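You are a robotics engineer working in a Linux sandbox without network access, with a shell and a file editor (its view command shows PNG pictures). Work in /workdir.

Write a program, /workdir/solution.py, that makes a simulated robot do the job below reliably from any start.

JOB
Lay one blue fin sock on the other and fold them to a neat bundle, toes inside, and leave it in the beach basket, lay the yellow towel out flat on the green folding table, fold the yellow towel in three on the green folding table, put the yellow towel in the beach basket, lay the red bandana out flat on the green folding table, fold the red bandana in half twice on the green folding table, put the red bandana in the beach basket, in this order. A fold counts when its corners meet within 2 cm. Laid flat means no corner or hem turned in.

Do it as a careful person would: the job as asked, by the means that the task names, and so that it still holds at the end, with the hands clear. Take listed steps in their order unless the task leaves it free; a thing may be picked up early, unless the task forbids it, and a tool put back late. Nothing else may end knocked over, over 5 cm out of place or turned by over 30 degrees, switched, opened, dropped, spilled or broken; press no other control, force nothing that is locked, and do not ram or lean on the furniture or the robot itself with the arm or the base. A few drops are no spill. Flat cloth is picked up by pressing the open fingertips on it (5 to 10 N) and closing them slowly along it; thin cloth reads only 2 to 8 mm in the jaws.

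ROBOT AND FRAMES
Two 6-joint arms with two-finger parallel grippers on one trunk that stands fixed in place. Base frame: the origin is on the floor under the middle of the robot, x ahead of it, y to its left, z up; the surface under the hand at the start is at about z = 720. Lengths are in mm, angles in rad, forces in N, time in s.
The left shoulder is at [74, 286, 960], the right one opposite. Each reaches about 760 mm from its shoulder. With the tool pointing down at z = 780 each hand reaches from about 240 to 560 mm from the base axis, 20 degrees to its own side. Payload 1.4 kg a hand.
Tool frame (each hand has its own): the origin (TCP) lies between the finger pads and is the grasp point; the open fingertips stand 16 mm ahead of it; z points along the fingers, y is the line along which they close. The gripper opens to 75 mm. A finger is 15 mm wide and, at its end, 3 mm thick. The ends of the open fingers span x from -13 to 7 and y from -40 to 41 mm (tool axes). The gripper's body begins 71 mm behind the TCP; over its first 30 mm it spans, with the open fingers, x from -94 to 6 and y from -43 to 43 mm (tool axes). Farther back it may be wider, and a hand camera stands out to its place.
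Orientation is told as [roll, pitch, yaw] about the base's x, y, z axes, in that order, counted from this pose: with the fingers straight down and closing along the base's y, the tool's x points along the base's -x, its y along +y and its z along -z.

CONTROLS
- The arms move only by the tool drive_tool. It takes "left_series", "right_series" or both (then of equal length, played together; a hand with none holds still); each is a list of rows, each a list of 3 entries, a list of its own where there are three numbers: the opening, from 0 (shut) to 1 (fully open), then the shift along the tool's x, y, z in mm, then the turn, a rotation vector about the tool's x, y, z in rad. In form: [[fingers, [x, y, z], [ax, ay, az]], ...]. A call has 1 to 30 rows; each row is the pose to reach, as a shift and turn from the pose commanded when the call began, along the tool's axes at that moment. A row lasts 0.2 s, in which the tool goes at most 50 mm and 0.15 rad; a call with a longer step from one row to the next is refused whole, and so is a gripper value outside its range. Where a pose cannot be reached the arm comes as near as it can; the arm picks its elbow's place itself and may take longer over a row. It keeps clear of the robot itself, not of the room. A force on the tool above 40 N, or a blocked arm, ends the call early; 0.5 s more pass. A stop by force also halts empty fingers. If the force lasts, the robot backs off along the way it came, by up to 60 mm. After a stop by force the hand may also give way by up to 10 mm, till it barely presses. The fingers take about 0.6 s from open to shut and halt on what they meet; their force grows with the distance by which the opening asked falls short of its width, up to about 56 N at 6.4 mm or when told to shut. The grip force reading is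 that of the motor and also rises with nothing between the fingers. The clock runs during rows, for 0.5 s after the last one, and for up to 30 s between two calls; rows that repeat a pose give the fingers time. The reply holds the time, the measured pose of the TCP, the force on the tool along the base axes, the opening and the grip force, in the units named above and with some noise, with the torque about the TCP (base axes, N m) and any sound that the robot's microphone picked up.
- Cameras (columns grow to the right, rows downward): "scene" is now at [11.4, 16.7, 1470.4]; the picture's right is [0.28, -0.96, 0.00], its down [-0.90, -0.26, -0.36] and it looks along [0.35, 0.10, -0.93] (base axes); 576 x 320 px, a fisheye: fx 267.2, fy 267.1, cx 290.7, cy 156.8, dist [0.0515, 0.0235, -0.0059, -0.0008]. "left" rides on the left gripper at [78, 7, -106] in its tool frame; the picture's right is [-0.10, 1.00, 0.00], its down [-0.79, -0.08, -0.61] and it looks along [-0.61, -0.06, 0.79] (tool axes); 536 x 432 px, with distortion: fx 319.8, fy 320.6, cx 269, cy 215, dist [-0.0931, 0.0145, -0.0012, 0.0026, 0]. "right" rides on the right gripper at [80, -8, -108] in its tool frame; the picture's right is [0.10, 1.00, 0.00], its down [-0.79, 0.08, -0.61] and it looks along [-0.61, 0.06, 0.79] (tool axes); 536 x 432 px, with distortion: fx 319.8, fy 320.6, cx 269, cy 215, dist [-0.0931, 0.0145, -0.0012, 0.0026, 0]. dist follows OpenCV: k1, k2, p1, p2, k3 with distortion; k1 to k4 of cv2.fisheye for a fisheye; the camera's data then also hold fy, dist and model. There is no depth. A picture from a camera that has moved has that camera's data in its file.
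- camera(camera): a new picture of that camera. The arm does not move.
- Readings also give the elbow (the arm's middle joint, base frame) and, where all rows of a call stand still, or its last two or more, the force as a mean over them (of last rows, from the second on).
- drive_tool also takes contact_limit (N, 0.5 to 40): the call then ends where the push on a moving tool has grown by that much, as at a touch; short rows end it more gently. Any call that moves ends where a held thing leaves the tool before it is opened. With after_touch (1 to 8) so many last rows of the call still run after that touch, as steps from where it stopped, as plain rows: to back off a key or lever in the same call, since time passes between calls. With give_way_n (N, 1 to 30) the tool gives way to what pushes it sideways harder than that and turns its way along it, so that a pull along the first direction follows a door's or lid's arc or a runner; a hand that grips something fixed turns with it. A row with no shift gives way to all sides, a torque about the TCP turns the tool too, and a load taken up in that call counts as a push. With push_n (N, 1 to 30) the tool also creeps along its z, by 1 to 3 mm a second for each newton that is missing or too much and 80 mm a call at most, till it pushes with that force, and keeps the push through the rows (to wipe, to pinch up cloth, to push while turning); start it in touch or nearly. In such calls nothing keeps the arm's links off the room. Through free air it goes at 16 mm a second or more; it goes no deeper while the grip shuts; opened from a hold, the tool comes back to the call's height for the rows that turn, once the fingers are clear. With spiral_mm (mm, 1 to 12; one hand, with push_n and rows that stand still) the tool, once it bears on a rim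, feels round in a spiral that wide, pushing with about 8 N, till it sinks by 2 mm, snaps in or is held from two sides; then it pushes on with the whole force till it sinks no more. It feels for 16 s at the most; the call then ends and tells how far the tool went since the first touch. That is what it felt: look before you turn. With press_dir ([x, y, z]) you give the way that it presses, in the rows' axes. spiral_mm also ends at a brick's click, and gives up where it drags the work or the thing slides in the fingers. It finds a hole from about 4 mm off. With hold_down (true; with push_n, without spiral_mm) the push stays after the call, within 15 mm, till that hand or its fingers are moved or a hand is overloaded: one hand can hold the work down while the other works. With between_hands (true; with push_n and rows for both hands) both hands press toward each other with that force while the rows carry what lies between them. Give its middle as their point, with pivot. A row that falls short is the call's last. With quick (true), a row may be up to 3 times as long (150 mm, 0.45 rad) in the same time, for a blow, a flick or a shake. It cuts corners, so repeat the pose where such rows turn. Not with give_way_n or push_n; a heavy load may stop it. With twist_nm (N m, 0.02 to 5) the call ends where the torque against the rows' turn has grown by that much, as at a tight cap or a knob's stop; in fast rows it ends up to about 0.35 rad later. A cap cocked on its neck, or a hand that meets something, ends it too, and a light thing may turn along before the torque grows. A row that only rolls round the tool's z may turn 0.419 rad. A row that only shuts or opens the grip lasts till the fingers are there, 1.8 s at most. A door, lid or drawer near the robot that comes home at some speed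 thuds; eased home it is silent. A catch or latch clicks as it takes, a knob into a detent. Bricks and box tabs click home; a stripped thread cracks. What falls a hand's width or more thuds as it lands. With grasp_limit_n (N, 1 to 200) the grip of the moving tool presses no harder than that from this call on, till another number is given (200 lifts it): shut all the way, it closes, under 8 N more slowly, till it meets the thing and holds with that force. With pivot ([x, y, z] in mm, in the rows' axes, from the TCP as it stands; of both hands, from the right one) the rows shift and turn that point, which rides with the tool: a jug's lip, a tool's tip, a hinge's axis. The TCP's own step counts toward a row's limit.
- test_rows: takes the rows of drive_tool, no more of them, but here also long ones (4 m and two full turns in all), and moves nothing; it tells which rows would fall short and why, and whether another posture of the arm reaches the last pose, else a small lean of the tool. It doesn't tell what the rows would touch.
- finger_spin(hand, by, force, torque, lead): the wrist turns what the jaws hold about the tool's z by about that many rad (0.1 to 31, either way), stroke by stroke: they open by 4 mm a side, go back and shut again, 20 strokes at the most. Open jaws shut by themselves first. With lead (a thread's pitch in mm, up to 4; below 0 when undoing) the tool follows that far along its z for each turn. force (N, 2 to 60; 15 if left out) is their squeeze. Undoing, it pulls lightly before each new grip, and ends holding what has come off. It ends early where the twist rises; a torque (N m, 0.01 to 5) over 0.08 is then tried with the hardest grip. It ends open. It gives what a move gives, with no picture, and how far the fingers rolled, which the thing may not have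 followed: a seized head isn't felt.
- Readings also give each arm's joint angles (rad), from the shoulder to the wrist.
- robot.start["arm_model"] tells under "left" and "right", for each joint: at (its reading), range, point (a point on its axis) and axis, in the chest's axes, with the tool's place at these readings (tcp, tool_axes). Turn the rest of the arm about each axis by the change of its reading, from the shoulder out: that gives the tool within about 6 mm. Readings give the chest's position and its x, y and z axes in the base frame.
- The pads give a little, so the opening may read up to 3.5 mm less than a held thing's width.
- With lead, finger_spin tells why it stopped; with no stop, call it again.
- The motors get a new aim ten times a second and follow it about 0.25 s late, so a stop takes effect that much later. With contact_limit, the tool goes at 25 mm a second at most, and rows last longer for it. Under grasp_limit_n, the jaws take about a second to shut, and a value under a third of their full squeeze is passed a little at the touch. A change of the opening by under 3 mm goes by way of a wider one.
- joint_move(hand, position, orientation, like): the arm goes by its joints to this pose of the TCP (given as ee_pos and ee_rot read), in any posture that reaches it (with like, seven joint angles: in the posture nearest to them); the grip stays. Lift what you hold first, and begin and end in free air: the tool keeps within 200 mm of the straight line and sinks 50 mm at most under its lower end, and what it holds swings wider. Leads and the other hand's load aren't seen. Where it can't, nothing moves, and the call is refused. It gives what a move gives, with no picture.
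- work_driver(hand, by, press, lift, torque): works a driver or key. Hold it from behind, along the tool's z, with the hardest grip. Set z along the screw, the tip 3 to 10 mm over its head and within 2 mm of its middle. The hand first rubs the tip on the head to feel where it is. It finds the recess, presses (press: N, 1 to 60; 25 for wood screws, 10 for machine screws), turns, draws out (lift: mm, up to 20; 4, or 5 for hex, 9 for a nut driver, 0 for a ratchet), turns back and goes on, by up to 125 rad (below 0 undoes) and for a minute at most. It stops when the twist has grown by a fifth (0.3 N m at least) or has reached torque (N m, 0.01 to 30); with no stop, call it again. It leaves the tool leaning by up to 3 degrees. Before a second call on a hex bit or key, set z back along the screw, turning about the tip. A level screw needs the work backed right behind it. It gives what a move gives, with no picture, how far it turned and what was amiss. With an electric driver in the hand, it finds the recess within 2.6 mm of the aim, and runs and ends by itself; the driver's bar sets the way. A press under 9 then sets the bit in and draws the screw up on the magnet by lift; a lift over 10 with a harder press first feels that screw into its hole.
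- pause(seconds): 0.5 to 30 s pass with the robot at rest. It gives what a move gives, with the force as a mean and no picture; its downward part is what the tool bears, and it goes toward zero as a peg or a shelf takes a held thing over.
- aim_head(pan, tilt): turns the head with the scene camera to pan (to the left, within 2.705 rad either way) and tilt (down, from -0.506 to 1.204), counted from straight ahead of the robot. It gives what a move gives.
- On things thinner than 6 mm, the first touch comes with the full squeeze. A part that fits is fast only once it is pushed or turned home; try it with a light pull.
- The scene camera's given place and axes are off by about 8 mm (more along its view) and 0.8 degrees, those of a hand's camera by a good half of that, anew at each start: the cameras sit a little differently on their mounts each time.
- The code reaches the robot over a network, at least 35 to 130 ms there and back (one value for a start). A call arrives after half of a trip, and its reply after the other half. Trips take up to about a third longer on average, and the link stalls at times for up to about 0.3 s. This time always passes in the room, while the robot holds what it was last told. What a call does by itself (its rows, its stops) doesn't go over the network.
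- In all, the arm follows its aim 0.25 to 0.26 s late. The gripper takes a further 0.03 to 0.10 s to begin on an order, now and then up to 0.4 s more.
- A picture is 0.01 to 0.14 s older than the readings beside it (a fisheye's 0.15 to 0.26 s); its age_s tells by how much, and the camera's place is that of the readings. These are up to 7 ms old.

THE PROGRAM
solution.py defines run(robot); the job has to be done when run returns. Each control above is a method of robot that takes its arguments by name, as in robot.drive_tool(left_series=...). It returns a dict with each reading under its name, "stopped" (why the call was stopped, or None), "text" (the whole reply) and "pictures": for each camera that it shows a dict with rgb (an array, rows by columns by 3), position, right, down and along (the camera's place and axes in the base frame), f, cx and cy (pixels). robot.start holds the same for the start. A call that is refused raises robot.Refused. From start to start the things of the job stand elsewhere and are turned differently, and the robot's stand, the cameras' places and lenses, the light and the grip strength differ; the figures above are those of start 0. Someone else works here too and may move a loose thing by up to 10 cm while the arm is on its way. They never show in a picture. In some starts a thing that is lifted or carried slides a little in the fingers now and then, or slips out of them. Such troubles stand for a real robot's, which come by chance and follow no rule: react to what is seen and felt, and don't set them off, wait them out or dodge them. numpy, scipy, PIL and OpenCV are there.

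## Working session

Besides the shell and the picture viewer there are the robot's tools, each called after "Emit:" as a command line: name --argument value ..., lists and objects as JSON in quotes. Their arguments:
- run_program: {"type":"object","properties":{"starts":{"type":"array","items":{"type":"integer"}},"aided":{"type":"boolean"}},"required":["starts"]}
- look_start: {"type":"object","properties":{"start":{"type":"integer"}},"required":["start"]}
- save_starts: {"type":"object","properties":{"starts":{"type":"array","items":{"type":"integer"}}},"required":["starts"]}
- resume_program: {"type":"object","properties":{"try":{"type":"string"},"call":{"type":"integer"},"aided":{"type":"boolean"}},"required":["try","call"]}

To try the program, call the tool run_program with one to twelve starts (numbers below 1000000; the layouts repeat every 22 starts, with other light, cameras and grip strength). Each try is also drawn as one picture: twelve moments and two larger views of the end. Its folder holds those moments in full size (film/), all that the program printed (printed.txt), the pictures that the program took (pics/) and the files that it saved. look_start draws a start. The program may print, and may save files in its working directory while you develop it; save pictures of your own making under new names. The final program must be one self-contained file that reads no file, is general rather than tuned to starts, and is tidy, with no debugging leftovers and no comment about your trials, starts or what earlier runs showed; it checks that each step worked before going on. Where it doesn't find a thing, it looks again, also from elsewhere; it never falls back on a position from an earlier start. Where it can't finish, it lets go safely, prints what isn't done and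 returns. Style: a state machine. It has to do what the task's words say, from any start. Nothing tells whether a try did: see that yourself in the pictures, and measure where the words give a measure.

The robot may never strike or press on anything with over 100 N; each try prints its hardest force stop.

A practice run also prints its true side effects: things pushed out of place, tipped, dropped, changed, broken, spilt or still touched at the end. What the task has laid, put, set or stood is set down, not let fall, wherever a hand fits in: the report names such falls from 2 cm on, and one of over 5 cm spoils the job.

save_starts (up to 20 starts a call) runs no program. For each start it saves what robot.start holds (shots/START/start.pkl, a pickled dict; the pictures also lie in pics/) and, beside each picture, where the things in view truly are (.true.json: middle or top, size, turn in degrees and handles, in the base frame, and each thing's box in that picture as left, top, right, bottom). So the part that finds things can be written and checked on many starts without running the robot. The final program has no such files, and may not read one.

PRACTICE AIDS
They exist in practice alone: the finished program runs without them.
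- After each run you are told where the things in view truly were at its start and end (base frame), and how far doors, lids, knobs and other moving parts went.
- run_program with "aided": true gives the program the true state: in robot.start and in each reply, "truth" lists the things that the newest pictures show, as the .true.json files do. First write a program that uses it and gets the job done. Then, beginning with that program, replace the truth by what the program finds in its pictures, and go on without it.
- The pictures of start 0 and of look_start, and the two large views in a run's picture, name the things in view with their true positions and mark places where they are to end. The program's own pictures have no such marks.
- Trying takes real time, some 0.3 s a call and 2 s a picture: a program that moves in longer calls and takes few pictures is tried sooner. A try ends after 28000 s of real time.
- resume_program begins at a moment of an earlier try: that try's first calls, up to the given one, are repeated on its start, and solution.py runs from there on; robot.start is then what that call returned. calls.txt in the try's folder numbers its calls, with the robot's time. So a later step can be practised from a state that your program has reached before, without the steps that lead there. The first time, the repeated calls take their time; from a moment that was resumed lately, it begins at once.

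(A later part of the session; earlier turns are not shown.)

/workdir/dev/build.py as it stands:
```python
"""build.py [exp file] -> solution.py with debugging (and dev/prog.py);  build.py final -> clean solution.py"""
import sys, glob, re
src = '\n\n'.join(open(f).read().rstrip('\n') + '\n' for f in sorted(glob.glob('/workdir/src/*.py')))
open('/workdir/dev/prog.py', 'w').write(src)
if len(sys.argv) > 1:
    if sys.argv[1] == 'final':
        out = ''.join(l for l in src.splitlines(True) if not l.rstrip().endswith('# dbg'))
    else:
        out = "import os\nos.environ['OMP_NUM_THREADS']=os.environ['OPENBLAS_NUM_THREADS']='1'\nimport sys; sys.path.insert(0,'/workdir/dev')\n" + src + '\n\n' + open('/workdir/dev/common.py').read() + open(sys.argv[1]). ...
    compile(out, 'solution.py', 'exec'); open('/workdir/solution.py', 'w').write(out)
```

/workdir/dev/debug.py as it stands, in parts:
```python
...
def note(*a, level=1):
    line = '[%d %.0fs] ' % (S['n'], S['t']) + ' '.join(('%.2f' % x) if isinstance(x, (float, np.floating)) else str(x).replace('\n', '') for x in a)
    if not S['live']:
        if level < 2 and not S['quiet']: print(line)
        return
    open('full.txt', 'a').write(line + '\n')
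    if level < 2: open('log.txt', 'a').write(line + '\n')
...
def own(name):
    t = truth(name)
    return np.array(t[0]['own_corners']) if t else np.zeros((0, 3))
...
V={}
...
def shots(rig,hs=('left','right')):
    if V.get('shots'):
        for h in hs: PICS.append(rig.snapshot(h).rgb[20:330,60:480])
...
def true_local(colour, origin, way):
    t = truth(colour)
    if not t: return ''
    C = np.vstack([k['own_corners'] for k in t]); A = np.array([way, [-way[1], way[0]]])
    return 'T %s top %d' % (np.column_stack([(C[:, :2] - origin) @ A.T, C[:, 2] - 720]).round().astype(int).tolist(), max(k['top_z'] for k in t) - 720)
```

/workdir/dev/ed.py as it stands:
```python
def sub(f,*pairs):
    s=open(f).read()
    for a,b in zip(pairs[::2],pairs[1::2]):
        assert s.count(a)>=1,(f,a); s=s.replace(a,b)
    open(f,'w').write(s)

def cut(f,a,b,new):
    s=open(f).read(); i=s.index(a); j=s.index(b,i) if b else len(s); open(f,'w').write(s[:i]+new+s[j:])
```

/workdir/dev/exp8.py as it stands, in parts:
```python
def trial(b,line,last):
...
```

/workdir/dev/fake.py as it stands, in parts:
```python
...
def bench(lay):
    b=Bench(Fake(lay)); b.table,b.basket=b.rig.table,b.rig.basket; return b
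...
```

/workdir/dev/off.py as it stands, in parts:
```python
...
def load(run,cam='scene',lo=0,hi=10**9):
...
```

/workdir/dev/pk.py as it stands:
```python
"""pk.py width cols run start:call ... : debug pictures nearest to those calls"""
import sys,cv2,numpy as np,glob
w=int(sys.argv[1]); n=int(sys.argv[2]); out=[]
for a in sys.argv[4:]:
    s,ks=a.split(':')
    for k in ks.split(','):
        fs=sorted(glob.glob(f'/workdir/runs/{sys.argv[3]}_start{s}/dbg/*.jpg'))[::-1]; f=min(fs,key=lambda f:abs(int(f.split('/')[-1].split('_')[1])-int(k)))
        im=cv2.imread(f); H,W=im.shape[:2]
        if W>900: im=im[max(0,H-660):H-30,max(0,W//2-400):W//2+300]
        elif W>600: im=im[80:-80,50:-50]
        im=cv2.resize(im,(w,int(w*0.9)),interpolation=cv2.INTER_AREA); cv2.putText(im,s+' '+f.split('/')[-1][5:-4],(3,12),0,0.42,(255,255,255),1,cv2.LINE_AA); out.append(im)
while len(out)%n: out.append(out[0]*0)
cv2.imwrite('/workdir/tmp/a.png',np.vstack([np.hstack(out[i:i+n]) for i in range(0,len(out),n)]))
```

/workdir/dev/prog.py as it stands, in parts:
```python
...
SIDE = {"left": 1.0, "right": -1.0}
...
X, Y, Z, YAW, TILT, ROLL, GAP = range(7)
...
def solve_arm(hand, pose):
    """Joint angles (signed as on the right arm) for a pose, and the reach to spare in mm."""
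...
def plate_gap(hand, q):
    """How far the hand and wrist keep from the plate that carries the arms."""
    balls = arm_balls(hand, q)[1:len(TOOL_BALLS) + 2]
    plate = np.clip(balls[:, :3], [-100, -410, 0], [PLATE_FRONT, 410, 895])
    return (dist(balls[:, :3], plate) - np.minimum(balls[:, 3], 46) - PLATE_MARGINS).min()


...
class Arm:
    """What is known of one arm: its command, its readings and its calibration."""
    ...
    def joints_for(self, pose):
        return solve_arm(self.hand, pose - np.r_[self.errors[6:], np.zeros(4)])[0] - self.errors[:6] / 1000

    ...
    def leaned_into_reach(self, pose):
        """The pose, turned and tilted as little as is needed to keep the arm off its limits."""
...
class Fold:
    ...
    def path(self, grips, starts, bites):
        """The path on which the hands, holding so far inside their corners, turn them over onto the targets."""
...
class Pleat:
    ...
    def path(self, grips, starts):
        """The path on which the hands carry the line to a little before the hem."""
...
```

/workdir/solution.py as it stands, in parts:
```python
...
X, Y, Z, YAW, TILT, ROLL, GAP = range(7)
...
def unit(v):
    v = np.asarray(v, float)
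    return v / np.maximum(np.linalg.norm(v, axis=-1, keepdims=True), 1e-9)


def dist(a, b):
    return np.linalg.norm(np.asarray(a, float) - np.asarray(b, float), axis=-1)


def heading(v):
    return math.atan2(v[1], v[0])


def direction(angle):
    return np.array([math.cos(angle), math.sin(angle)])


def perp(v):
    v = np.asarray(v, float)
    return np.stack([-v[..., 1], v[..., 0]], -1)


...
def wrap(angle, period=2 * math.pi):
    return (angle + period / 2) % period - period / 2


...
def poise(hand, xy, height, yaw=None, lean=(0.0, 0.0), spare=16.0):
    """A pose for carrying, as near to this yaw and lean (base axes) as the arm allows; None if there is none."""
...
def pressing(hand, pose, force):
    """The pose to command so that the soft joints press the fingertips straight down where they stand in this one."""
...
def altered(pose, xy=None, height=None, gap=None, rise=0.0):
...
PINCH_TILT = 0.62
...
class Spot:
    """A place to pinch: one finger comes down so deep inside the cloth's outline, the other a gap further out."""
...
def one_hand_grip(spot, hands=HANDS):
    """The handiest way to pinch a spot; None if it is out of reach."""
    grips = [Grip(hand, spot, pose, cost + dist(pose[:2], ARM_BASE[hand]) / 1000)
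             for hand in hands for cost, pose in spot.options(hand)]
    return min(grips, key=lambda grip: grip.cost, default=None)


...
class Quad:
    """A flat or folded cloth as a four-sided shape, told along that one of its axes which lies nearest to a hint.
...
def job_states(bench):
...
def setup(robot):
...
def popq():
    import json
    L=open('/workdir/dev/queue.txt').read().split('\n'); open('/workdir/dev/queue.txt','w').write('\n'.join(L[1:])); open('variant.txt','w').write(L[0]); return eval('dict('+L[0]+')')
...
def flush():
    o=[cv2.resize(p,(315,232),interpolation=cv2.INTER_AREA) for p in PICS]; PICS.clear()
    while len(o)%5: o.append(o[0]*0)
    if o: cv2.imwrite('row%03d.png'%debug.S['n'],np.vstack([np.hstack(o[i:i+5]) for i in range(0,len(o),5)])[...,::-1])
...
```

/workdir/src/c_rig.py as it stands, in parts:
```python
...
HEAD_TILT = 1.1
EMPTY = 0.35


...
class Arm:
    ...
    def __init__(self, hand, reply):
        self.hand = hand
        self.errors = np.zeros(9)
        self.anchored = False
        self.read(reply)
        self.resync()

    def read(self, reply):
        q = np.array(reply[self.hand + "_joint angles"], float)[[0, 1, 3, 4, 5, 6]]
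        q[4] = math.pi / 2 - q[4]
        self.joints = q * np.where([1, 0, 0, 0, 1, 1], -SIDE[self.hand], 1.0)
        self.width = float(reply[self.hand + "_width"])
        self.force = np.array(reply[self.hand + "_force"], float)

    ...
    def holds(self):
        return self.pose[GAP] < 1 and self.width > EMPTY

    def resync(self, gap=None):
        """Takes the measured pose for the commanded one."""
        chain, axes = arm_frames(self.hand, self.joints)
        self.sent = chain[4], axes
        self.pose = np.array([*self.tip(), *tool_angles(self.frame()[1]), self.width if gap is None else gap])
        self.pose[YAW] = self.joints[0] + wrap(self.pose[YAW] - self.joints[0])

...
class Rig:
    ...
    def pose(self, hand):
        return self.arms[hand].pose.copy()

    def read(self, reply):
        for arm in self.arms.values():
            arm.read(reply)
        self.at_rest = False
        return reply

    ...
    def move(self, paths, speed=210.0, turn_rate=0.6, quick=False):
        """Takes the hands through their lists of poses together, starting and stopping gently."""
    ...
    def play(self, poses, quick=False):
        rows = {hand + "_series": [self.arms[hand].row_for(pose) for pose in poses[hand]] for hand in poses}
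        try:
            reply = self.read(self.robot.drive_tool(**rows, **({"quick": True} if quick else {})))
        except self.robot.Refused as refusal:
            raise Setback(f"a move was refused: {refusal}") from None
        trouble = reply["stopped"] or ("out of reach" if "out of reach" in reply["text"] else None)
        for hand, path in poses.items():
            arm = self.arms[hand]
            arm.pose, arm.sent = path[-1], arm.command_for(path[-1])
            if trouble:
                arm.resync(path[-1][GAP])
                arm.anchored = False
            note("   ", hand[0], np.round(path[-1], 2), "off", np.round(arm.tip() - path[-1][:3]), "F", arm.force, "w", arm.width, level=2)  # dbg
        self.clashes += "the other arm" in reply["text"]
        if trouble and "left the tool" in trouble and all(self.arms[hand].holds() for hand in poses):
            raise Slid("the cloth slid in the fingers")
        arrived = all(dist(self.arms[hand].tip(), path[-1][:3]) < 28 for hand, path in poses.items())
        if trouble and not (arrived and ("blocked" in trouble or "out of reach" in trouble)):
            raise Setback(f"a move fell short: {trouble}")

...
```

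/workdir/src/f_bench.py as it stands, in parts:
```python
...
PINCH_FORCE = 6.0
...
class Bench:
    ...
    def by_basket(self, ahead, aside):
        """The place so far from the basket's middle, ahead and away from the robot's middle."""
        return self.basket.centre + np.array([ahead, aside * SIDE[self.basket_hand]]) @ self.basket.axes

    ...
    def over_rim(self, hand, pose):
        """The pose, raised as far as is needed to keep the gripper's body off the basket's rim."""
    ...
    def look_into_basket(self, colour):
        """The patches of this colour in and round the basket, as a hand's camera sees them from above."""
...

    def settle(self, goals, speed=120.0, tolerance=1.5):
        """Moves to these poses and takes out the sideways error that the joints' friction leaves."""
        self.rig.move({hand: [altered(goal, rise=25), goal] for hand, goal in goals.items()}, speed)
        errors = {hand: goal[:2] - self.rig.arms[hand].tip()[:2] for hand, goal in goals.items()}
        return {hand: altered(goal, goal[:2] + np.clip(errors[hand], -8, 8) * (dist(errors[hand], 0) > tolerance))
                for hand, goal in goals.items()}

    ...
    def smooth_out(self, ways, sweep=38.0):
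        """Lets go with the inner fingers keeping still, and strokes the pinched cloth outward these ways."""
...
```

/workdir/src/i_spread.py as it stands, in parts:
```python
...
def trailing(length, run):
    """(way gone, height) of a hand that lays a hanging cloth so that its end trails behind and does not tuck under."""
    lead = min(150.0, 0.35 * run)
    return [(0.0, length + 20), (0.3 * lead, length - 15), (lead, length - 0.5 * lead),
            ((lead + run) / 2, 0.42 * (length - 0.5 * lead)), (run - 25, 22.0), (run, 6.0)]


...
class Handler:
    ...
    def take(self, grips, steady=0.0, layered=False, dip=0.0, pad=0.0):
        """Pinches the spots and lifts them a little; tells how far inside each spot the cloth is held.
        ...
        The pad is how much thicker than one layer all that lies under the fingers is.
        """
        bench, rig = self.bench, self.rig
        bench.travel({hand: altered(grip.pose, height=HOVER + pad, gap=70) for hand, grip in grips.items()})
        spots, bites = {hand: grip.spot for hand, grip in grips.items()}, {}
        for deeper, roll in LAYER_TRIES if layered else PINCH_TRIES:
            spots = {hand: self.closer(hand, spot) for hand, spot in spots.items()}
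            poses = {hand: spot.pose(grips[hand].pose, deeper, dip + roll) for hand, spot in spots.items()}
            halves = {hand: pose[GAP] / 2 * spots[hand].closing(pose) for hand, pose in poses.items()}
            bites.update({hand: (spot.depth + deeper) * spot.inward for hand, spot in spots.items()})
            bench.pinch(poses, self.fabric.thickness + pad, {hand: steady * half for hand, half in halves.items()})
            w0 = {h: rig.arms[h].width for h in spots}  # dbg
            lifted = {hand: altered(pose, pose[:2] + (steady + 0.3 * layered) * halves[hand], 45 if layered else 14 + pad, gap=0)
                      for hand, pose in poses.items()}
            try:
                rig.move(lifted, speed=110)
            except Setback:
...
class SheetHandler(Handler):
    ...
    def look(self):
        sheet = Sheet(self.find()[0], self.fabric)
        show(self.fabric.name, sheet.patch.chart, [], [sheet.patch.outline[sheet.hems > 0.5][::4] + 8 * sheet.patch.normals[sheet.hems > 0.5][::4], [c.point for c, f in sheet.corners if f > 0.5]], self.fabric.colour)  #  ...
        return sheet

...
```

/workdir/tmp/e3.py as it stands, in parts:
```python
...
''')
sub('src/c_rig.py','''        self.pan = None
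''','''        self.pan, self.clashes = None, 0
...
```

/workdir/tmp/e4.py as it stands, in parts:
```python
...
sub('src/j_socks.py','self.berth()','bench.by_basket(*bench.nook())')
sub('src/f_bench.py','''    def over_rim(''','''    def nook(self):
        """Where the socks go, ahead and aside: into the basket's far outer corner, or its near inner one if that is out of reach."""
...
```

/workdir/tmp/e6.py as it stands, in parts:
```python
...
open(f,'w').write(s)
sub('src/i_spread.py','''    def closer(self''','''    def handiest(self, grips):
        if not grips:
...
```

```bash
cd /workdir && F=full dev/ev 076 2 "PINCH|arrived|FOLDED" | awk '/^\[(1[4-9][0-9]|20[0-9]|3[123][0-9])\]/'; F=full dev/ev 076 0 "PINCH|arrived|FOLDED"| awk '/^\[(1[01][0-9]|3[345][0-9])\]/';  for s in 14 16 20; do echo $s; F=full dev/ev 076 $s "PINCH|arrived|FOLDED" | grep -B2 -A1 arrived; done
```

```text
[146] PINCH 0 0.04 [[247 186] -0.17 0.5 2.3 2.3 #1:9 [270 -199] 0.17 0.4 0.2 0.3 #2:36]
[153] PINCH 6 0.10 [[265 -203] 0.17 0.4 0.0 0.0 #2:37]
[160] PINCH 10 0.17 [[262 -202] 0.17 0.4 0.2 0.2 #2:47]
[167] PINCH 18 0 [[255 -200] 0.17 0.4 0.0 0.0 #2:61]
[190] PINCH 0 0.04 [[278 207] -0.35 0.5 1.9 1.9 #1:16 [273 -182] 0.35 0.5 1.3 1.1 #2:35]
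[191] arrived [1.9 [2 0 3] [-0.8  0.7  0.14] 1.1 [1 2 2] [0.77 0.63 -0.09]]
[200] FOLDED T [[35 415 1] [-3 400 15] [-314 145 1] [-22 6 12]] top 37
[318] PINCH 0 0.04 [[265 175] -0.17 0.5 2.0 2.0 #1:12 [290 -206] 0.35 0.5 2.2 0.8 #2:32]
[319] arrived [1.8 [-0 -1 1] [-0.73 0.57 0.04] 0.8 [-1 -2 -1] [0.85 0.63 -0.1 ]]
[328] FOLDED T [[27 391 1] [-10 390 7] [-197 47 25] [-3 20 1]] top 33
[103] PINCH 0 0.04 [[258 155] -0.35 0.5 2.2 1.8 #3:16 [259 -226] 0.35 0.5 0.1 0.1 #0:32]
[110] PINCH 6 0.10 [[252 -226] 0.35 0.5 2.5 2.0 #0:7]
[111] arrived [1.8 [-3 1 1] [-0.8  0.64 0.08] 1.6 [-1 -0 2] [0.77 0.56 -0.05]]
[340] PINCH 0 0.04 [[286 159] -0.17 0.5 1.7 1.7 #1:15 [290 -225] 0.35 0.5 2.4 1.8 #2:7]
[342] arrived [1.7 [1 1 8] [-0.79 0.71 0.12] 0.9 [1 -0 7] [0.79 0.69 -0.15]]
[351] FOLDED T [[16 392 1] [-20 403 6] [-218 58 10] [-22 12 12]] top 36
14
[192] PINCH 0 0.04 [[315 224] -0.52 0.5 0.0 0.0 #2:9 [282 -155] 0.17 0.5 2.7 2.7 #3:6]
[199] PINCH 6 0.10 [[315 218] -0.52 0.5 2.0 2.0 #2:15]
[200] arrived [2.0 [-0 -2 6] [-0.89 0.74 0.21] 2.7 [0 4 3] [0.68 0.64 -0.08]]
[209] FOLDED T [[4 17 2] [19 421 13] [4 419 22] [-5 23 19]] top 25
[236] PINCH 3 0.05 [[638 91] 0.0 0.6 2.4 2.4 #0:6 [638 -88] 0.0 0.6 2.5 2.3 #0:131]
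[240] arrived [2.4 [6 -3 4] [-2.31 0.84 0.14] 2.2 [5 2 1] [2.36 0.6  -0 ]]
[249] FOLDED T [[5 -2 29] [4 -17 11] [9 2 9] [13 -19 9]] top 29
16
[127] PINCH 0 0.04 [[283 186] 0.0 0.0 1.6 1.6 #3:18 [292 -204] 0.0 0.0 1.5 1.5 #0:15]
[151] PINCH 0 0.04 [[244 191] -0.17 0.5 2.1 2.1 #3:17 [256 -199] 0.17 0.4 2.1 2.1 #0:7]
[152] arrived [2.1 [0 -2 2] [-0.75 0.5  0 ] 2.1 [1 -1 5] [0.82 0.6  -0.14]]
[161] FOLDED T [[0 7 9] [-8 3 12] [-19 411 3] [-15 407 3]] top 15
[193] PINCH 3 0.05 [[636 79] 0.0 0.6 2.6 2.6 #2:122 [636 -97] 0.17 0.6 2.3 2.3 #3:6]
[197] arrived [2.6 [5 -4 3] [-2.34 0.83 0.17] 1.8 [-2 -1 -0] [2.38 0.6  -0 ]]
[206] FOLDED T [[-9 213 8] [-7 211 8] [-138 103 6] [-13 198 18]] top 37
--
[375] PINCH 0 0.04 [[277 185] 0.0 0.0 2.3 1.9 #0:15 [277 -204] -0.0 0.0 2.4 2.0 #1:15]
[400] PINCH 0 0.04 [[251 187] -0.17 0.5 2.3 2.1 #0:11 [242 -201] 0.35 0.6 2.1 2.1 #1:16]
[401] arrived [2.1 [0 -1 4] [-0.8  0.57 0.04] 2.1 [-1 0 3] [0.77 0.6  -0 ]]
[410] FOLDED T [[-8 400 12] [-9 6 3] [-12 1 1] [-14 408 15]] top 20
[442] PINCH 3 0.05 [[636 91] 0.0 0.6 2.4 2.4 #3:130 [632 -93] 0.17 0.6 2.4 2.4 #3:6]
[446] arrived [2.7 [3 -4 3] [-2.35 0.84 0.17] 2.0 [3 4 2] [2.37 0.6  -0 ]]
[455] FOLDED T [[3 209 10] [-3 210 2] [2 209 1] [-14 180 9]] top 38
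20
[160] PINCH 0 0.04 [[309 210] 0.0 0.0 1.9 1.9 #0:17 [297 -179] 0.0 0.0 1.1 1.1 #1:11]
[193] PINCH 0 0.04 [[260 201] -0.17 0.5 1.8 1.8 #0:4 [265 -200] 0.17 0.5 1.9 1.9 #1:10]
[195] arrived [1.8 [-0 -1 5] [-0.79 0.63 0.09] 1.9 [-4 -1 -1] [0.78 0.57 -0.04]]
[204] FOLDED T [[7 421 19] [-10 16 7] [-12 13 1] [-3 419 10]] top 19
[236] PINCH 3 0.05 [[630 78] 0.0 0.6 2.4 2.4 #2:6 [638 -83] 0.0 0.6 2.7 2.7 #2:108]
[240] arrived [2.3 [1 -3 1] [-2.34 0.83 0.26] 2.7 [3 5 2] [2.37 0.6  -0 ]]
[249] FOLDED T [[-10 -6 15] [-12 4 10] [-27 38 9] [-6 2 7]] top 34
--
[406] PINCH 0 0.04 [[274 195] 0.0 0.0 1.8 1.8 #2:13 [312 -200] 0.0 0.0 1.3 1.3 #3:15]
[439] PINCH 0 0.04 [[259 197] -0.17 0.5 2.1 1.8 #2:6 [263 -199] 0.17 0.5 1.8 1.8 #3:12]
[440] arrived [1.8 [1 -1 4] [-0.79 0.63 0.09] 1.8 [-2 -1 1] [0.79 0.63 -0.09]]
[449] FOLDED T [[-11 7 1] [-11 414 1] [-3 407 19] [-14 16 13]] top 19
[481] PINCH 3 0.05 [[618 95] -0.17 0.5 2.5 2.5 #0:6 [625 -90] 0.35 0.5 2.1 2.1 #0:127]
[485] arrived [2.5 [2 -2 0] [-2.35 0.74 0.25] 2.0 [4 -0 1] [2.52 0.51 -0.08]]
[494] FOLDED T [[-19 25 24] [-2 -1 1] [-11 -8 14] [1 5 10]] top 31
```

```bash
cd /workdir && python3 dev/pk.py 380 4 076 2:142,163,186,217,314,347 0:336,369 14:219,275 0:94,536
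```

```text
(no output)
```

View /workdir/tmp/a.png

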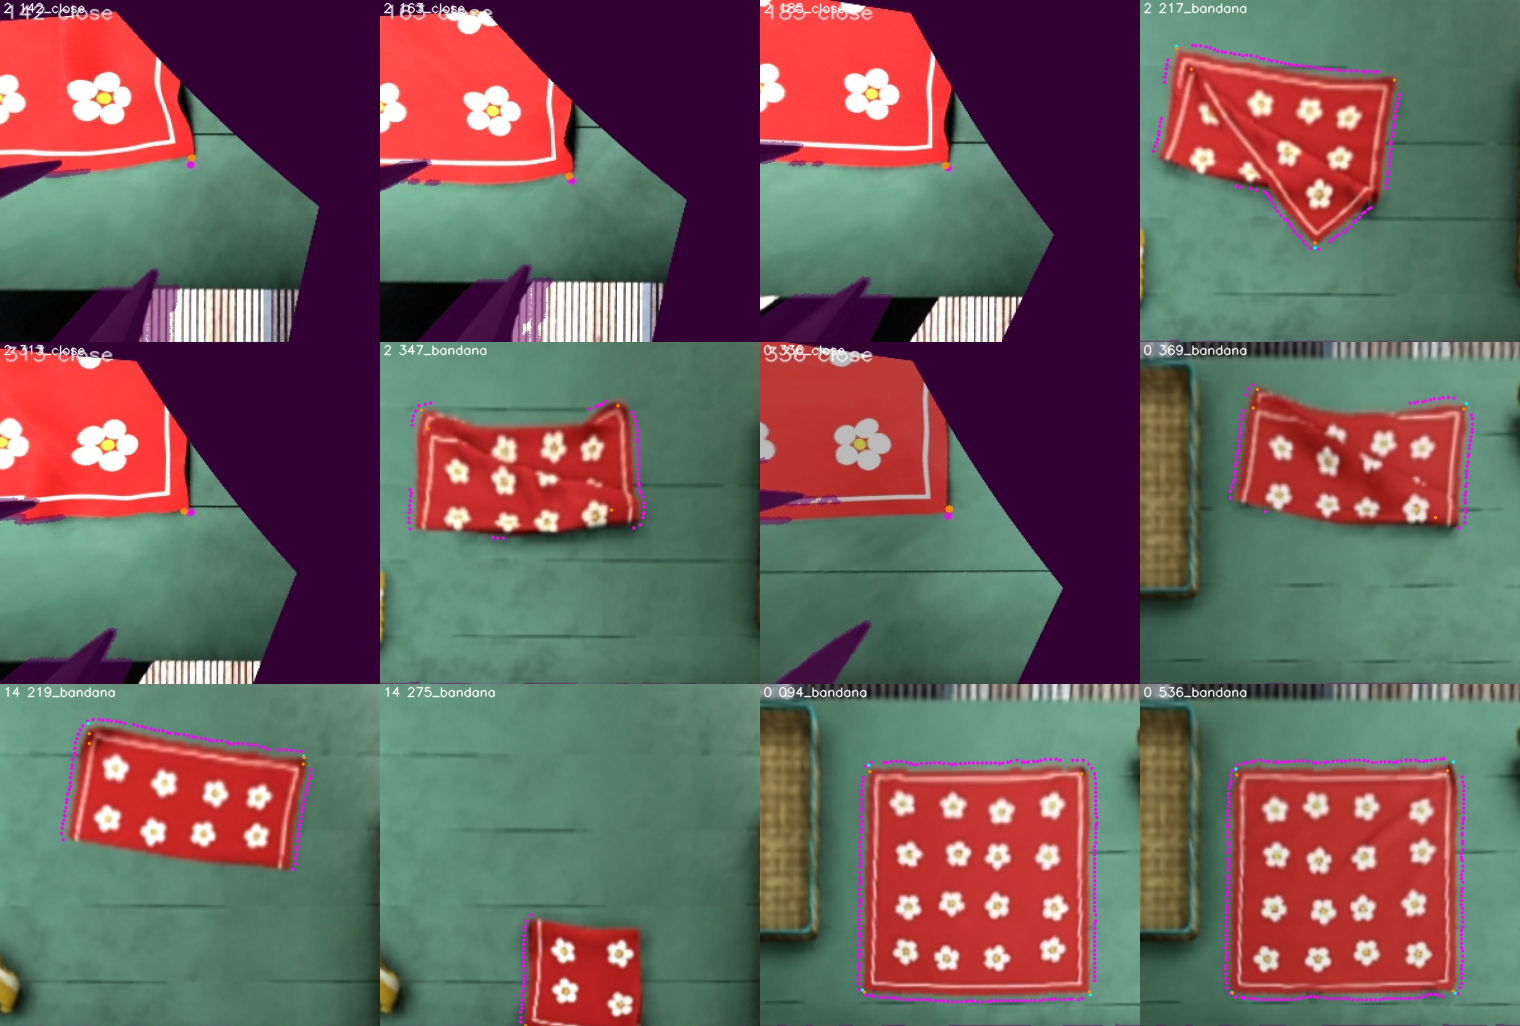

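```bash
cd /workdir && F=full W=210 dev/ev 076 2 "^\[(14[3-6]|15[0-3]|18[7-9]|190|31[5-8]) " | grep -v "    l "; for s in 0 14 16 20; do echo $s; F=full W=210 dev/ev 076 $s "\] pinch .*left.*right" | grep "left' \[2[4-9]" | head -4; done; python3 - <<'E'
import pickle,numpy as np
np.set_printoptions(suppress=True,precision=0,linewidth=200)
for s in (0,2,14,16,20,10,12):
    m,E,t,b=pickle.load(open(f'/workdir/dev/cache/{s}.pkl','rb')); print(s,E['left'],E['right'])
E
cat src/d_calib.py
```

```text
[143] l [246.99 185.64 732 -2.14 0.5 -0.08 45 ] off [1 -1 2] F [0.6 0.8 0.8] w 45.10
[143] r [270.16 -198.95 732 2.22 0.4 -0.04 45 ] off [2 0 1] F [0.9 -0.9 -0.3] w 44.70
[144] l [240.86 191.13 716.13 -2.13 0.49 -0.15 45 ] off [6 -5 8] F [-0.7 1.8 9.9] w 45
[144] r [260.37 -203.64 715.91 2.22 0.4 -0.01 45 ] off [6 2 4] F [0.9 -0.4 7.1] w 44.70
[144] pinch {left: [247 186 724] [-0.7 1.8 9.9] -4 right: [267 -202 720] [0.9 -0.4 7.1] -4}
[145] l [259.83 179.03 716.13 -2.13 0.49 -0.15 0 ] off [-6 2 7] F [-0.8 1.4 5.2] w 2.30
[145] r [278.23 -189.95 715.91 2.22 0.4 -0.01 0 ] off [-2 -1 5] F [-0.8 -2.2 7.7] w 0.20
[145] width {left: 2.3 right: 0.2}
[146] l [265.96 173.54 734 -2.14 0.5 0.04 0 ] off [-1 2 -1] F [0.6 -1 -0.5] w 2.30
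[146] r [288.01 -185.27 734 2.22 0.4 -0.04 0 ] off [-2 -1 -1] F [0.2 -0.6 -0.7] w 0.30
[146] PINCH 0 0.04 [[247 186] -0.17 0.5 2.3 2.3 #1:9 [270 -199] 0.17 0.4 0.2 0.3 #2:36]
[150] r [265.14 -202.67 732 2.22 0.41 -0.06 51 ] off [1 -1 2] F [0.2 -0.3 1.5] w 50.70
[151] r [255.02 -206.36 715.96 2.22 0.42 0.03 51 ] off [5 1 5] F [-1.6 -1.9 6.2] w 50.60
[151] pinch {right: [260 -205 721] [-1.6 -1.9 6.2] -4}
[152] r [275.26 -190.85 715.96 2.22 0.42 0.03 0 ] off [-1 -2 5] F [-0.8 -1.8 6.2] w 0
[152] width {right: 0.0}
[153] r [285.38 -187.16 734 2.22 0.4 -0.1 0 ] off [-2 -2 -1] F [0.7 -0.8 0.4] w 0
[153] PINCH 6 0.10 [[265 -203] 0.17 0.4 0.0 0.0 #2:37]
[187] l [270.76 211.47 715.34 -2.02 0.49 0.01 45 ] off [7 -4 6] F [-0.7 -0.3 5.9] w 45.30
[187] r [262.97 -187.92 715.05 1.98 0.49 -0.01 45 ] off [8 5 6] F [1.3 -1.3 4.8] w 45.70
[187] pinch {left: [278 208 721] [-0.7 -0.3 5.9] -5 right: [271 -183 721] [1.3 -1.3 4.8] -5}
[188] l [290.99 201.62 715.34 -2.02 0.49 0.01 0 ] off [-2 -2 6] F [-1.5 1.1 5.1] w 1.90
[188] r [283.52 -178.76 715.05 1.98 0.49 -0.01 0 ] off [-4 0 6] F [-1.3 -1.3 8.7] w 1.30
[188] width {left: 1.9 right: 1.3}
[189] STOPPED stopped in row 3 right hand: the held thing left the tool; the commanded pose is now the measured one
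[189] l [298.34 196.85 734 -2.02 0.5 0.04 0 ] off [-7 2 -7] F [0.2 0.9 0.2] w 1.90
[189] r [294.01 -173.09 734 1.99 0.5 -0.04 0 ] off [-6 -4 -6] F [-0.1 0.3 0.3] w 1.10
[190] l [298.34 196.85 734 -2.02 0.5 0.04 0 ] off [-2 -0 -1] F [2.1 -0.3 -1.7] w 1.90
[190] r [294.01 -173.09 734 1.99 0.5 -0.04 0 ] off [-3 -1 -3] F [-0.2 0.3 -0.4] w 1.10
[190] PINCH 0 0.04 [[278 207] -0.35 0.5 1.9 1.9 #1:16 [273 -182] 0.35 0.5 1.3 1.1 #2:35]
[315] l [257.58 181.47 715.22 -2.12 0.49 0.01 45 ] off [7 -6 6] F [0.6 -0.2 7.8] w 45
[315] r [283.78 -211.85 714.79 2.06 0.49 -0.01 45 ] off [5 4 5] F [1.2 -0.2 6.3] w 44.40
[315] pinch {left: [264 175 721] [0.6 -0.2 7.8] -5 right: [288 -208 720] [1.2 -0.2 6.3] -5}
[316] l [276.75 169.69 715.22 -2.12 0.49 0.01 0 ] off [-3 -1 6] F [-0.9 2.5 8.9] w 2
[316] r [303.56 -201.14 714.79 2.06 0.49 -0.01 0 ] off [-5 1 6] F [-1.7 -1.7 5.5] w 2.20
[316] width {left: 2.0 right: 2.2}
[317] STOPPED stopped in row 1 right hand: the held thing left the tool; the commanded pose is now the measured one
[317] l [283.87 163.71 734 -2.12 0.5 0.04 0 ] off [-6 3 -3] F [1.1 -0.1 1.4] w 2
[317] r [310.12 -195.15 734 2.07 0.5 -0.04 0 ] off [-4 -2 -2] F [0.1 0.2 0.2] w 0.80
[318] l [283.87 163.71 734 -2.12 0.5 0.04 0 ] off [-3 2 -2] F [-1.2 -0.2 -0.4] w 2
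[318] r [310.12 -195.15 734 2.07 0.5 -0.04 0 ] off [-5 -1 -2] F [-1.4 -0.5 0.6] w 0.80
[318] PINCH 0 0.04 [[265 175] -0.17 0.5 2.0 2.0 #1:12 [290 -206] 0.35 0.5 2.2 0.8 #2:32]
0
14
16
20
0 [ -5.  14. -12.  68.  53.  61.  14.  -8.   1.] [ -6.   4.   1.   3. -10.  23.   1.   2.   2.]
2 [ -1.  -3.   2.  97.  20. -34.  21.  -0.  -4.] [  7.   6. -22.  60. -28.   1.   8.   1.  -3.]
14 [ -3.   7. -17.  48.  15.  30.   6.  -1.  -1.] [ 11.  -1. -14.  51. -16. -23.   7.  -1.  -3.]
16 [  1.   0.  -2.  13.  45. -32.   2.  -6.   1.] [-11.   5.  11. -50.  26.  40.  -7.  -1.   6.]
20 [ -7.  -4.  20. -14.   7.  76.   4.  -2.   2.] [  5.  -6. -26. -26. -12.  -9. -13.   0.  -7.]
10 [  0.  -0.   4. -81. -25.  10. -15.   4.   4.] [  4.   4. -33.  -7. -12.  17. -11.  -0.  -5.]
12 [  4.  11. -18. -59. -39.  29. -17.   6.   3.] [  6.  -4. -39.  94. -14. -34.   8.  -1. -12.]
# ---------------------------------------------------------------- calibration

class Calibration:
    """Finds the joint offsets and camera mounts that make all pictures and touches agree."""

    ARM_SPREAD = np.array([12.0, 20.0, 30.0, 60.0, 30.0, 45.0, 12.0, 6.0, 8.0])
    HAND_SPREAD = np.array([3.5, 3.5, 6.0, 7.0, 7.0, 7.0])
    SCENE_SPREAD = np.array([7.0, 7.0, 12.0, 11.0, 11.0, 11.0])
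    LEVEL = TABLE_Z + 4.0

    def __init__(self, scene, patches):
        self.scene = scene
        points = np.vstack([patch.outline[patch.real] for patch in patches])
        self.normals = np.vstack([patch.normals[patch.real] for patch in patches])
        self.marks = scene.pixels(self.lifted(points))
        self.low, self.high = points.min(0) - 70, points.max(0) + 70
        self.sightings, self.fingertips, self.touches = [], [], []
        self.spread = np.r_[self.SCENE_SPREAD, np.tile(np.r_[self.ARM_SPREAD, self.HAND_SPREAD], 2), 2.0]
        self.values = np.zeros(len(self.spread))

    def lifted(self, points):
        return np.column_stack([points, np.full(len(points), self.LEVEL)])

    @staticmethod
    def share(values, hand):
        """One arm's errors and its camera's mount."""
        part = values[6 + 15 * HANDS.index(hand):][:15]
        return part[:9], part[9:]

    def add_picture(self, arm, view, colour):
        chain, axes = arm_frames(arm.hand, arm.joints)
        view.hidden = gripper_mask(view, chain[4], axes, arm.width)
        patches = Chart(view, self.low, self.high, 1.0, self.LEVEL - TABLE_Z).patches(colour, 1500)
        if sum(patch.real.sum() for patch in patches) > 80:
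            points = np.vstack([patch.outline[patch.real] for patch in patches])[::3]
            normals = np.vstack([patch.normals[patch.real] for patch in patches])[::3]
            self.sightings.append((arm.hand, arm.joints, view, view.pixels(self.lifted(points)), normals))
        dark = grown(shrunk(coloured(cv2.blur(view.image, (3, 3)), "dark"), 1), 2)
        for side in (-1, 1):
            tip = chain[4] + axes @ [6.5, side * (arm.width / 2 + 1.8), 16.0]
            u, v = np.round(view.pixels(tip)).astype(int)
            parts = [part for part in pieces(dark[v - 32:v + 48, u - 32:u + 32], 120) if part[-1].any()]
            if parts:
                rows, cols = np.nonzero(parts[0])
                pixel = np.array([cols[rows <= rows.min() + 3].mean() + u - 32, rows.min() + v - 32])
                self.fingertips.append((arm.hand, view, tip, pixel))

    def add_touch(self, arm):
        self.touches.append((arm.hand, arm.joints))

    def seen_by_hands(self, values):
        return [hand_view(view, hand, joints, *self.share(values, hand)).on_plane(pixels, self.LEVEL)
                for hand, joints, view, pixels, _ in self.sightings]

    def misfits(self, values, pairs):
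        """Outline, fingertip, touch and prior misfits, each in units of its spread."""
        marks = self.scene.remounted(values[:6]).on_plane(self.marks, self.LEVEL)
        marks = marks + values[-1] * self.normals
        outline = [((points - marks[index]) * self.normals[index]).sum(1) * weight
                   for points, (index, weight) in zip(self.seen_by_hands(values), pairs)]
        tips = np.ravel([view.remounted(self.share(values, hand)[1]).pixels(tip) - pixel
                         for hand, view, tip, pixel in self.fingertips]) / 2.5
        heights, drifts = [], []
        for hand, joints in self.touches:
            tcp, axes = true_frame(hand, joints, self.share(values, hand)[0])
            heights.append(((tcp + axes @ [7.0, 0, 16.0])[2] - TABLE_Z) / 0.8)
        for hand in HANDS:
            joints = np.array([0.0, 0.7, 1.6, 0.84, 0.0, 0.0])
            errors = self.share(values, hand)[0]
            drifts.append((true_frame(hand, joints, errors)[0] - arm_frames(hand, joints)[0][4]) / 3.5)
        return np.concatenate([*outline, tips / (1 + tips**2 / 4)**0.25, heights, *drifts, values / self.spread])

    def solve(self):
        """Fits the values and returns how far the outlines typically still lie apart, in mm."""
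        apart = []
        for tolerance in (40, 40, 30, 20, 12, 8, 5, 4, 3, 3):
            marks = self.scene.remounted(self.values[:6]).on_plane(self.marks, self.LEVEL)
            marks = marks + self.values[-1] * self.normals
            tree = cKDTree(np.hstack([marks, 1.5 * tolerance * self.normals]))
            pairs, apart = [], []
            for points, sighting in zip(self.seen_by_hands(self.values), self.sightings):
                gaps, index = tree.query(np.hstack([points, 1.5 * tolerance * sighting[4]]))
                pairs.append((index, 2.0 / math.sqrt(len(points)) / (1 + (gaps / (1.5 * tolerance))**2)))
                apart.append(np.median(abs(((points - marks[index]) * self.normals[index]).sum(1))))
            misfit = self.misfits(self.values, pairs)
            slopes = np.array([self.misfits(self.values + 0.05 * step, pairs) - misfit
                               for step in np.eye(len(self.values))]).T / 0.05
            self.values = self.values - np.linalg.lstsq(slopes, misfit, rcond=None)[0]
        note("calib", np.round(apart, 1), len(self.fingertips), np.round(self.values))  # dbg
        return float(np.median(apart)) if apart else math.inf

    def apply(self, rig):
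        rig.mounts["scene"] = self.values[:6]
        for hand, arm in rig.arms.items():
            arm.errors, rig.mounts[hand] = self.share(self.values, hand)
            sent = arm.sent
            arm.resync(arm.pose[GAP])
            arm.sent = sent
```

```bash
cd /workdir && cat > tmp/t9.py <<'E'
import sys; sys.path.insert(0,'/workdir/dev')
from off import *
import pickle
m,E,t,b=pickle.load(open('/workdir/dev/cache/2.pkl','rb'))
for h,p in (('right',[262,-202,721,2.22,0.4,-0.1,50]),('left',[247,186,721,-2.14,0.5,0.04,50])):
  a=Arm.__new__(Arm); a.hand=h; a.errors=E[h]
  for dy in (0,-0.2):
    for dt in (-0.2,0,0.1,0.2):
        P=np.array(p,float); P[TILT]+=dt; P[YAW]-=dy*SIDE[h]; q=a.joints_for(P); print(h,dy,dt,q.round(2),round(plate_gap(h,q)),round(plate_gap(h,solve_arm(h,P)[0])),a.leaned_into_reach(P)[3:6].round(2))
E
python3 tmp/t9.py; for f in runs/0{63,70,76}_*/full.txt; do grep -B2 -A2 "STOPPED.*left the tool" $f | dev/lg | sed -E 's/\[[-0-9. ]*\] off.* w / /; s/stopped in row//; s/hand: .*//; s/ [0-9]+s\]/]/' | tr '\n' ' ' | sed "s/-- /\n/g" | sed "s|^|${f:5:11} |"; echo; done | grep STOP | cut -c1-150
```

```text
right 0 -0.2 [ 0.5   0.25  2.72  0.05  0.24 -1.71] -13 -6 [2.22 0.24 0.12]
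right 0 0 [ 0.31  0.3   2.65  0.18  0.44 -1.91] 1 8 [ 2.22  0.42 -0.02]
right 0 0.1 [ 0.23  0.35  2.6   0.26  0.52 -2.01] 9 16 [ 2.21  0.5  -0.1 ]
right 0 0.2 [ 0.16  0.41  2.54  0.36  0.6  -2.12] 16 24 [ 2.1  0.6 -0.1]
right -0.2 -0.2 [ 0.51  0.25  2.72  0.01  0.22 -1.49] -7 0 [2.02 0.2  0.06]
right -0.2 0 [ 0.33  0.27  2.7   0.07  0.44 -1.68] 3 10 [ 2.02  0.4  -0.04]
right -0.2 0.1 [ 0.23  0.31  2.68  0.12  0.54 -1.78] 8 15 [ 2.02  0.5  -0.1 ]
right -0.2 0.2 [ 0.15  0.36  2.63  0.19  0.63 -1.89] 14 21 [ 2.02  0.6  -0.1 ]
left 0 -0.2 [-0.56  0.25  2.7   0.06 -0.32  1.61] -17 -7 [-2.14  0.31 -0.22]
left 0 0 [-0.37  0.31  2.65  0.15 -0.52  1.82] -3 7 [-2.14  0.5  -0.08]
left 0 0.1 [-0.28  0.36  2.61  0.22 -0.61  1.94] 4 14 [-2.14  0.6   0.  ]
left 0 0.2 [-0.2   0.43  2.56  0.31 -0.68  2.06] 11 21 [-2.08  0.7   0.04]
left -0.2 -0.2 [-0.57  0.23  2.72 -0.01 -0.31  1.39] -12 -1 [-1.94  0.26 -0.18]
left -0.2 0 [-0.37  0.26  2.72  0.01 -0.52  1.59] -2 8 [-1.94  0.48 -0.08]
left -0.2 0.1 [-0.28  0.31  2.7   0.05 -0.62  1.7 ] 2 12 [-1.94  0.59 -0.02]
left -0.2 0.2 [-0.19  0.37  2.67  0.11 -0.71  1.82] 7 17 [-1.94  0.7   0.02]
063_start0/ [381] r  44.80 [381] pinch {left: [436 186 719] [0.1 -0.4 7.6] -14 right: [326 -272 721] [-0.2 0.7 6.6] -6} [382] STOPPED  3 right  [382] 
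063_start0/ [514] r  45.40 [514] pinch {left: [285 108 721] [-0.4 -0.6 6.9] -8 right: [239 -219 722] [-0.8 -0.7 8.1] -3} [515] STOPPED  3 left  [515] 
063_start1/ [36] l  3.10 [36] PINCH towel 0.00 0.04 [[280 297] -0.26 -0.1 2.9 3.1 #3:25] [37] STOPPED  11 left  [37] l  0.90 [38] l  0.90 
063_start1/ [157] r  2.60 [157] PINCH towel 0.00 0.04 [[285 203] 0.0 0.0 2.3 2.2 #1:8 [242 -59] 0.0 0.6 2.7 2.6 #0:4] [158] STOPPED  11 right  [158] l
063_start1/ [199] r  50.00 [199] pinch {left: [444 94 723] [-1.2 1.8 6.7] -16 right: [602 -42 723] [-2.5 -1.4 6.2] -37} [200] STOPPED  3 left  [200] l
063_start1/ [265] r  0.00 [265] width {left: 3.7 right: 0.0} [266] STOPPED  3 right  [266] l  3.60 [266] r  0.00 
063_start10 [530] r  49.90 [530] pinch {left: [518 156 724] [-2.2 1.4 8.2] -20 right: [495 -194 721] [1.4 2.3 6 ] -18} [531] STOPPED  3 right  [531] l
063_start11 [52] r  44.40 [52] pinch {left: [321 235 721] [0.6 -0.6 7 ] -6 right: [391 -113 721] [-0.2 0.7 7.3] -13} [53] STOPPED  3 left  [53] l  8.6
063_start20 [86] r  45.30 [86] pinch {left: [378 270 720] [-0.9 -0.8 7.4] -9 right: [605 -26 725] [-3.5 -1.6 7.1] -41} [87] STOPPED  3 left  [87] l  7
063_start20 [527] r  44.70 [527] pinch {left: [628 157 720] [-4.8 -0.1 8.6] -36 right: [599 -199 723] [-0.1 -0.4 7.1] -30} [528] STOPPED  3 right  [52
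063_start6/ [165] r  1.80 [165] PINCH bandana 0.00 0.04 [[287 195] -0.35 0.5 2.6 2.5 #1:11 [281 -193] 0.35 0.5 1.9 1.8 #2:2] [166] STOPPED  6 right  [
063_start6/ [181] r  45.30 [181] pinch {left: [315 157 721] [0.1 0.3 7.2] -8 right: [309 -187 720] [-0.9 -0.5 7.2] -7} [182] STOPPED  3 left  [182] l 
063_start7/ [58] r  50.30 [58] pinch {left: [290 117 726] [-0.8 -0.4 9 ] -6 right: [316 -61 721] [-0.9 -1.1 7.3] -10} [59] STOPPED  3 left  [59] l  12
063_start8/ [134] r  49.50 [134] pinch {left: [446 59 723] [0.9 1.1 8.1] -19 right: [531 -67 728] [2.8 1.3 8.8] -25} [135] STOPPED  3 left  [135] l  1
070_start0/ [45] r  44.60 [45] pinch {left: [364 138 720] [0.1 0.6 6.4] -11 right: [344 -275 721] [-0.5 0.1 7.1] -7} [46] STOPPED  3 left  [46] l  9.3
070_start1/ [541] l  2.50 [541] r  4.00 [542] STOPPED  5 left  [542] l  0.00 [542] r  4.00 
070_start10 [442] r  2.30 [442] PINCH towel 0.00 0.04 [[323 157] 0.26 0.0 3.3 3.0 #3:23 [306 -123] 0.0 0.0 2.3 2.3 #2:5] [443] STOPPED  14 right  [443
070_start12 [557] r  47.10 [557] pinch {left: [542 149 725] [-1.1 -0.1 8 ] -23 right: [316 -109 720] [1.1 -0.5 3.7] -8} [558] STOPPED  3 right  [558] 
070_start16 [645] r  45.40 [645] pinch {left: [314 166 721] [-0.1 0.4 7.6] -7 right: [294 -180 721] [0.7 -0.9 8.8] -6} [646] STOPPED  2 left  [646] l 
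070_start2/ [99] r  42.10 [99] pinch {left: [257 168 723] [-0.2 1.7 8.4] -5 right: [262 -171 720] [0.3 0  4.3] -5} [100] STOPPED  3 right  [100] l  9.
070_start2/ [128] r  0.20 [128] width {left: 2.2 right: 0.2} [129] STOPPED  3 right  [129] l  2.20 [129] r  0.20 
070_start2/ [299] r  41.90 [299] pinch {left: [569 161 719] [-3.6 0.5 7.9] -27 right: [547 -181 720] [-2.5 -1  5.3] -24} [300] STOPPED  3 right  [300]
070_start2/ [424] r  44.60 [424] pinch {left: [243 27 725] [-1.8 0  7.7] -10 right: [325 -295 719] [-0.3 0.3 6.6] -6} [425] STOPPED  2 left  [425] l  
070_start2/ [500] r  0.10 [500] width {left: 2.1 right: 0.1} [501] STOPPED  3 right  [501] l  2.10 [501] r  0.10 
070_start20 [107] r  44.90 [107] pinch {left: [594 152 720] [0.5 0.9 7.7] -31 right: [589 -202 722] [-0.8 -0.2 8.5] -29} [108] STOPPED  3 left  [108] 
070_start20 [163] r  42.40 [163] pinch {left: [254 193 721] [-1.9 1.7 8 ] -4 right: [248 -119 718] [-0.3 0.1 6.3] -6} [164] STOPPED  3 right  [164] l 
070_start7/ [52] r  41.90 [52] pinch {left: [300 242 719] [0.9 0.1 4.8] -5 right: [463 -107 721] [-0.2 -1.5 5.4] -19} [53] STOPPED  2 right  [53] l  2
076_start0/ [340] r  1.80 [340] PINCH bandana 0.00 0.04 [[286 159] -0.17 0.5 1.7 1.7 #1:15 [290 -225] 0.35 0.5 2.4 1.8 #2:7] [341] STOPPED  13 right  
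076_start12 [87] r  2.40 [89] taut 329.20 [3.7 #3:172 2.4 #0:13] length 228.00 233 flip [1 0] [-1.6 -1.5] [90] STOPPED  5 right  [90] l  3.60 [90] r  
076_start12 [406] l  1.20 [406] PINCH towel 0.00 0.04 [[614 57] -0.26 0.5 1.3 1.2 #0:84] [407] STOPPED  3 left  [407] l  1.20 [408] l  1.20 
076_start12 [426] r  4.70 [426] PINCH towel 0.00 0.04 [[615 55] 0.0 0.5 3.3 3.3 #0:88 [355 -52] 0.0 0.0 4.8 4.7 #2:116] [427] STOPPED  10 left  [427] 
076_start16 [319] r  1.60 [319] PINCH bandana 0.00 0.04 [[292 185] 0.0 0.0 1.7 1.7 #0:19 [565 2] -0.52 0.6 1.7 1.6 #3:49] [320] STOPPED  6 right  [320
076_start2/ [188] r  1.30 [188] width {left: 1.9 right: 1.3} [189] STOPPED  3 right  [189] l  1.90 [189] r  1.10 
076_start2/ [316] r  2.20 [316] width {left: 2.0 right: 2.2} [317] STOPPED  1 right  [317] l  2.00 [317] r  0.80 
076_start2/ [445] r  45.10 [445] pinch {left: [594 29 721] [-0.8 1.2 9.2] -39 right: [303 -207 719] [-0.2 -0.9 7.2] -6} [446] STOPPED  3 left  [446] l
076_start23 [372] r  2.00 [372] PINCH towel 0.00 0.04 [[293 208] 0.0 0.0 2.8 2.8 #2:16 [261 -59] 0.0 0.4 2.6 2.0 #3:8] [373] STOPPED  14 right  [373] 
076_start39 [573] r  46.60 [573] pinch {left: [484 61 727] [-2.1 1.4 8.6] -21 right: [455 -129 722] [0.8 -1.1 9.5] -16} [574] STOPPED  3 left  [574] l
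```

```bash
cd /workdir && python3 - <<'E'
import sys; sys.path.insert(0,'dev')
from ed import *
sub('src/c_rig.py','EMPTY = 0.35\n','# What shut jaws read at most when they caught nothing, and after a cloth has slipped out of them.\nEMPTY, EMPTIED = 0.35, 1.45\n',
'''        self.anchored = False
        self.read(reply)''','''        self.anchored, self.slipped = False, False
        self.read(reply)''',
'self.width > EMPTY','self.width > (EMPTIED if self.slipped else EMPTY)',
'''            if trouble:
                arm.resync(path[-1][GAP])
                arm.anchored = False
''','''            if trouble:
                arm.resync(path[-1][GAP])
                arm.anchored = False
                arm.slipped |= "left the tool" in trouble and f"{hand} hand" in trouble
            arm.slipped &= path[-1][GAP] < 1
''')
sub('src/f_bench.py','''    def settle(self''','''    def clear_of_plate(self, hand, pose):
        """A pinch's pose, tilted a little if the arm would else have to roll a finger off the table to spare its plate."""
        def crowding(trial):
            return max(0.0, 9 - plate_gap(hand, self.rig.arms[hand].joints_for(pressing(hand, trial, PINCH_FORCE))))

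        trials = [pose + change * np.eye(len(pose))[TILT] for change in (0.0, 0.1, -0.1, 0.2, -0.2)]
        return min((trial for trial in trials if abs(trial[TILT]) < PINCH_TILT + 0.1), key=crowding)

    def settle(self''')
sub('src/i_spread.py','''            halves = {hand''','''            if steady or deeper:
                poses = {hand: bench.clear_of_plate(hand, pose) for hand, pose in poses.items()}
            halves = {hand''')
E
grep -h "left the tool" runs/076_start12/log.txt | head -2
cat > dev/exp31.py <<'E'
def experiment(robot):
    V.update(off=0,H=100,dip=0.16,depth=45); V.update(popq()); b=setup(robot); sp=job_states(b)[7].act.__self__; rig=b.rig; h=b.basket_hand
    q=Quad(sp.look().patch,direction(0)); P=q.points; i=0 if h=='right' else 2
    note('T0',true_local('yellow',P[0],q.way))
    def rep(tag):
        shots(rig,[h]); C=own('yellow'); note('RES',tag,dist(C,np.roll(C,1,0)).round(),true_local('yellow',b.basket.centre,b.basket.axes[0]))
    mid=(P[i]+P[i+1])/2-V['off']*q.way; inward=perp(unit(P[i+1]-P[i])); L=275
    grip=one_hand_grip(Spot(mid,inward,V['depth'],0.1,gap=V['depth']+15),[h]); sp.take({h:grip},1.0,dip=V['dip']); held=rig.pose(h)
    def at(a,s,z,yaw,lean=(0,0)): return b.over_rim(h,poise(h,b.by_basket(a,s),z,yaw,lean))
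    if 'drag' in V:
        yaw=held[YAW]+wrap(b.basket.angle-SIDE[h]*math.pi/2-heading(inward)); ln=lambda k:(0,SIDE[h]*k)
        rig.move({h:[altered(held,height=20)]},speed=100)
        for part in V['drag']:
            rig.move({h:[at(a,s,z,yaw+t,ln(k)) for a,s,z,t,k in part]},speed=100); rep(part[-1])
        b.smooth_out({h:np.array([0,SIDE[h]])},sweep=0)
    else:
        yaw=held[YAW]+wrap(b.basket.angle-heading(inward))
        rig.move({h:[poise(h,held[:2]+f*L*inward,z,held[YAW]) for f,z in((0.1,0.4*L),(0.35,0.8*L),(0.6,L+10),(0.6,L+90))]},speed=150)
        for n,(a,e,fin) in enumerate(V['lays']):
            a,e=np.array(a),np.array(e)
            rig.move({h:[at(*a,L+90,yaw)]},speed=150)
            marks=[(*(a+w*unit(e-a)),z+12,0) for w,z in trailing(L,dist(a,e))]
            if fin: marks=marks[:4]+fin
            rig.move({h:[at(x,y,z,yaw+t) for x,y,z,t in marks]},speed=130); rep(n)
            if n+1<len(V['lays']): rig.move({h:[at(x,y,z,yaw) for x,y,z,t in marks[3:0:-1]]},speed=170)
        b.smooth_out({h:unit(b.by_basket(*e)-b.by_basket(*a))},sweep=5)
    b.look_into_basket('yellow'); rep('end'); flush()
E
cat > dev/queue.txt <<'E'
drag=[[(-80,-260,20,0,0),(-80,-205,95,0,0.4)],[(-80,-120,95,0,0.4),(-80,40,85,0,0.4)],[(-80,95,35,0,0.3),(-80,100,22,0,0.3)]]
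lays=[((135,-45),(-145,-55),[(-125,-55,45,0),(-130,30,35,0.28),(-138,30,18,0.28)]),((-135,-45),(130,-55),None),((135,-65),(-140,25),None),((135,-35),(-145,-35),None)]
E
python3 dev/build.py dev/exp31.py; sed -n '/^def flush/,/^def exp/p' solution.py
```

```text
[90 192s] STOPPED stopped in row 5 (right hand): the held thing left the tool; the commanded pose is now the measured one
[90 192s] SETBACK a move fell short: stopped in row 5 (right hand): the held thing left the tool; the commanded pose is now the measured one
def flush():
    o=[cv2.resize(p,(315,232),interpolation=cv2.INTER_AREA) for p in PICS]; PICS.clear()
    while len(o)%5: o.append(o[0]*0)
    if o: cv2.imwrite('row%03d.png'%debug.S['n'],np.vstack([np.hstack(o[i:i+5]) for i in range(0,len(o),5)])[...,::-1])
def squeeze(rig,s):
    for a in rig.arms.values(): a.shut=s
def experiment(robot):
```

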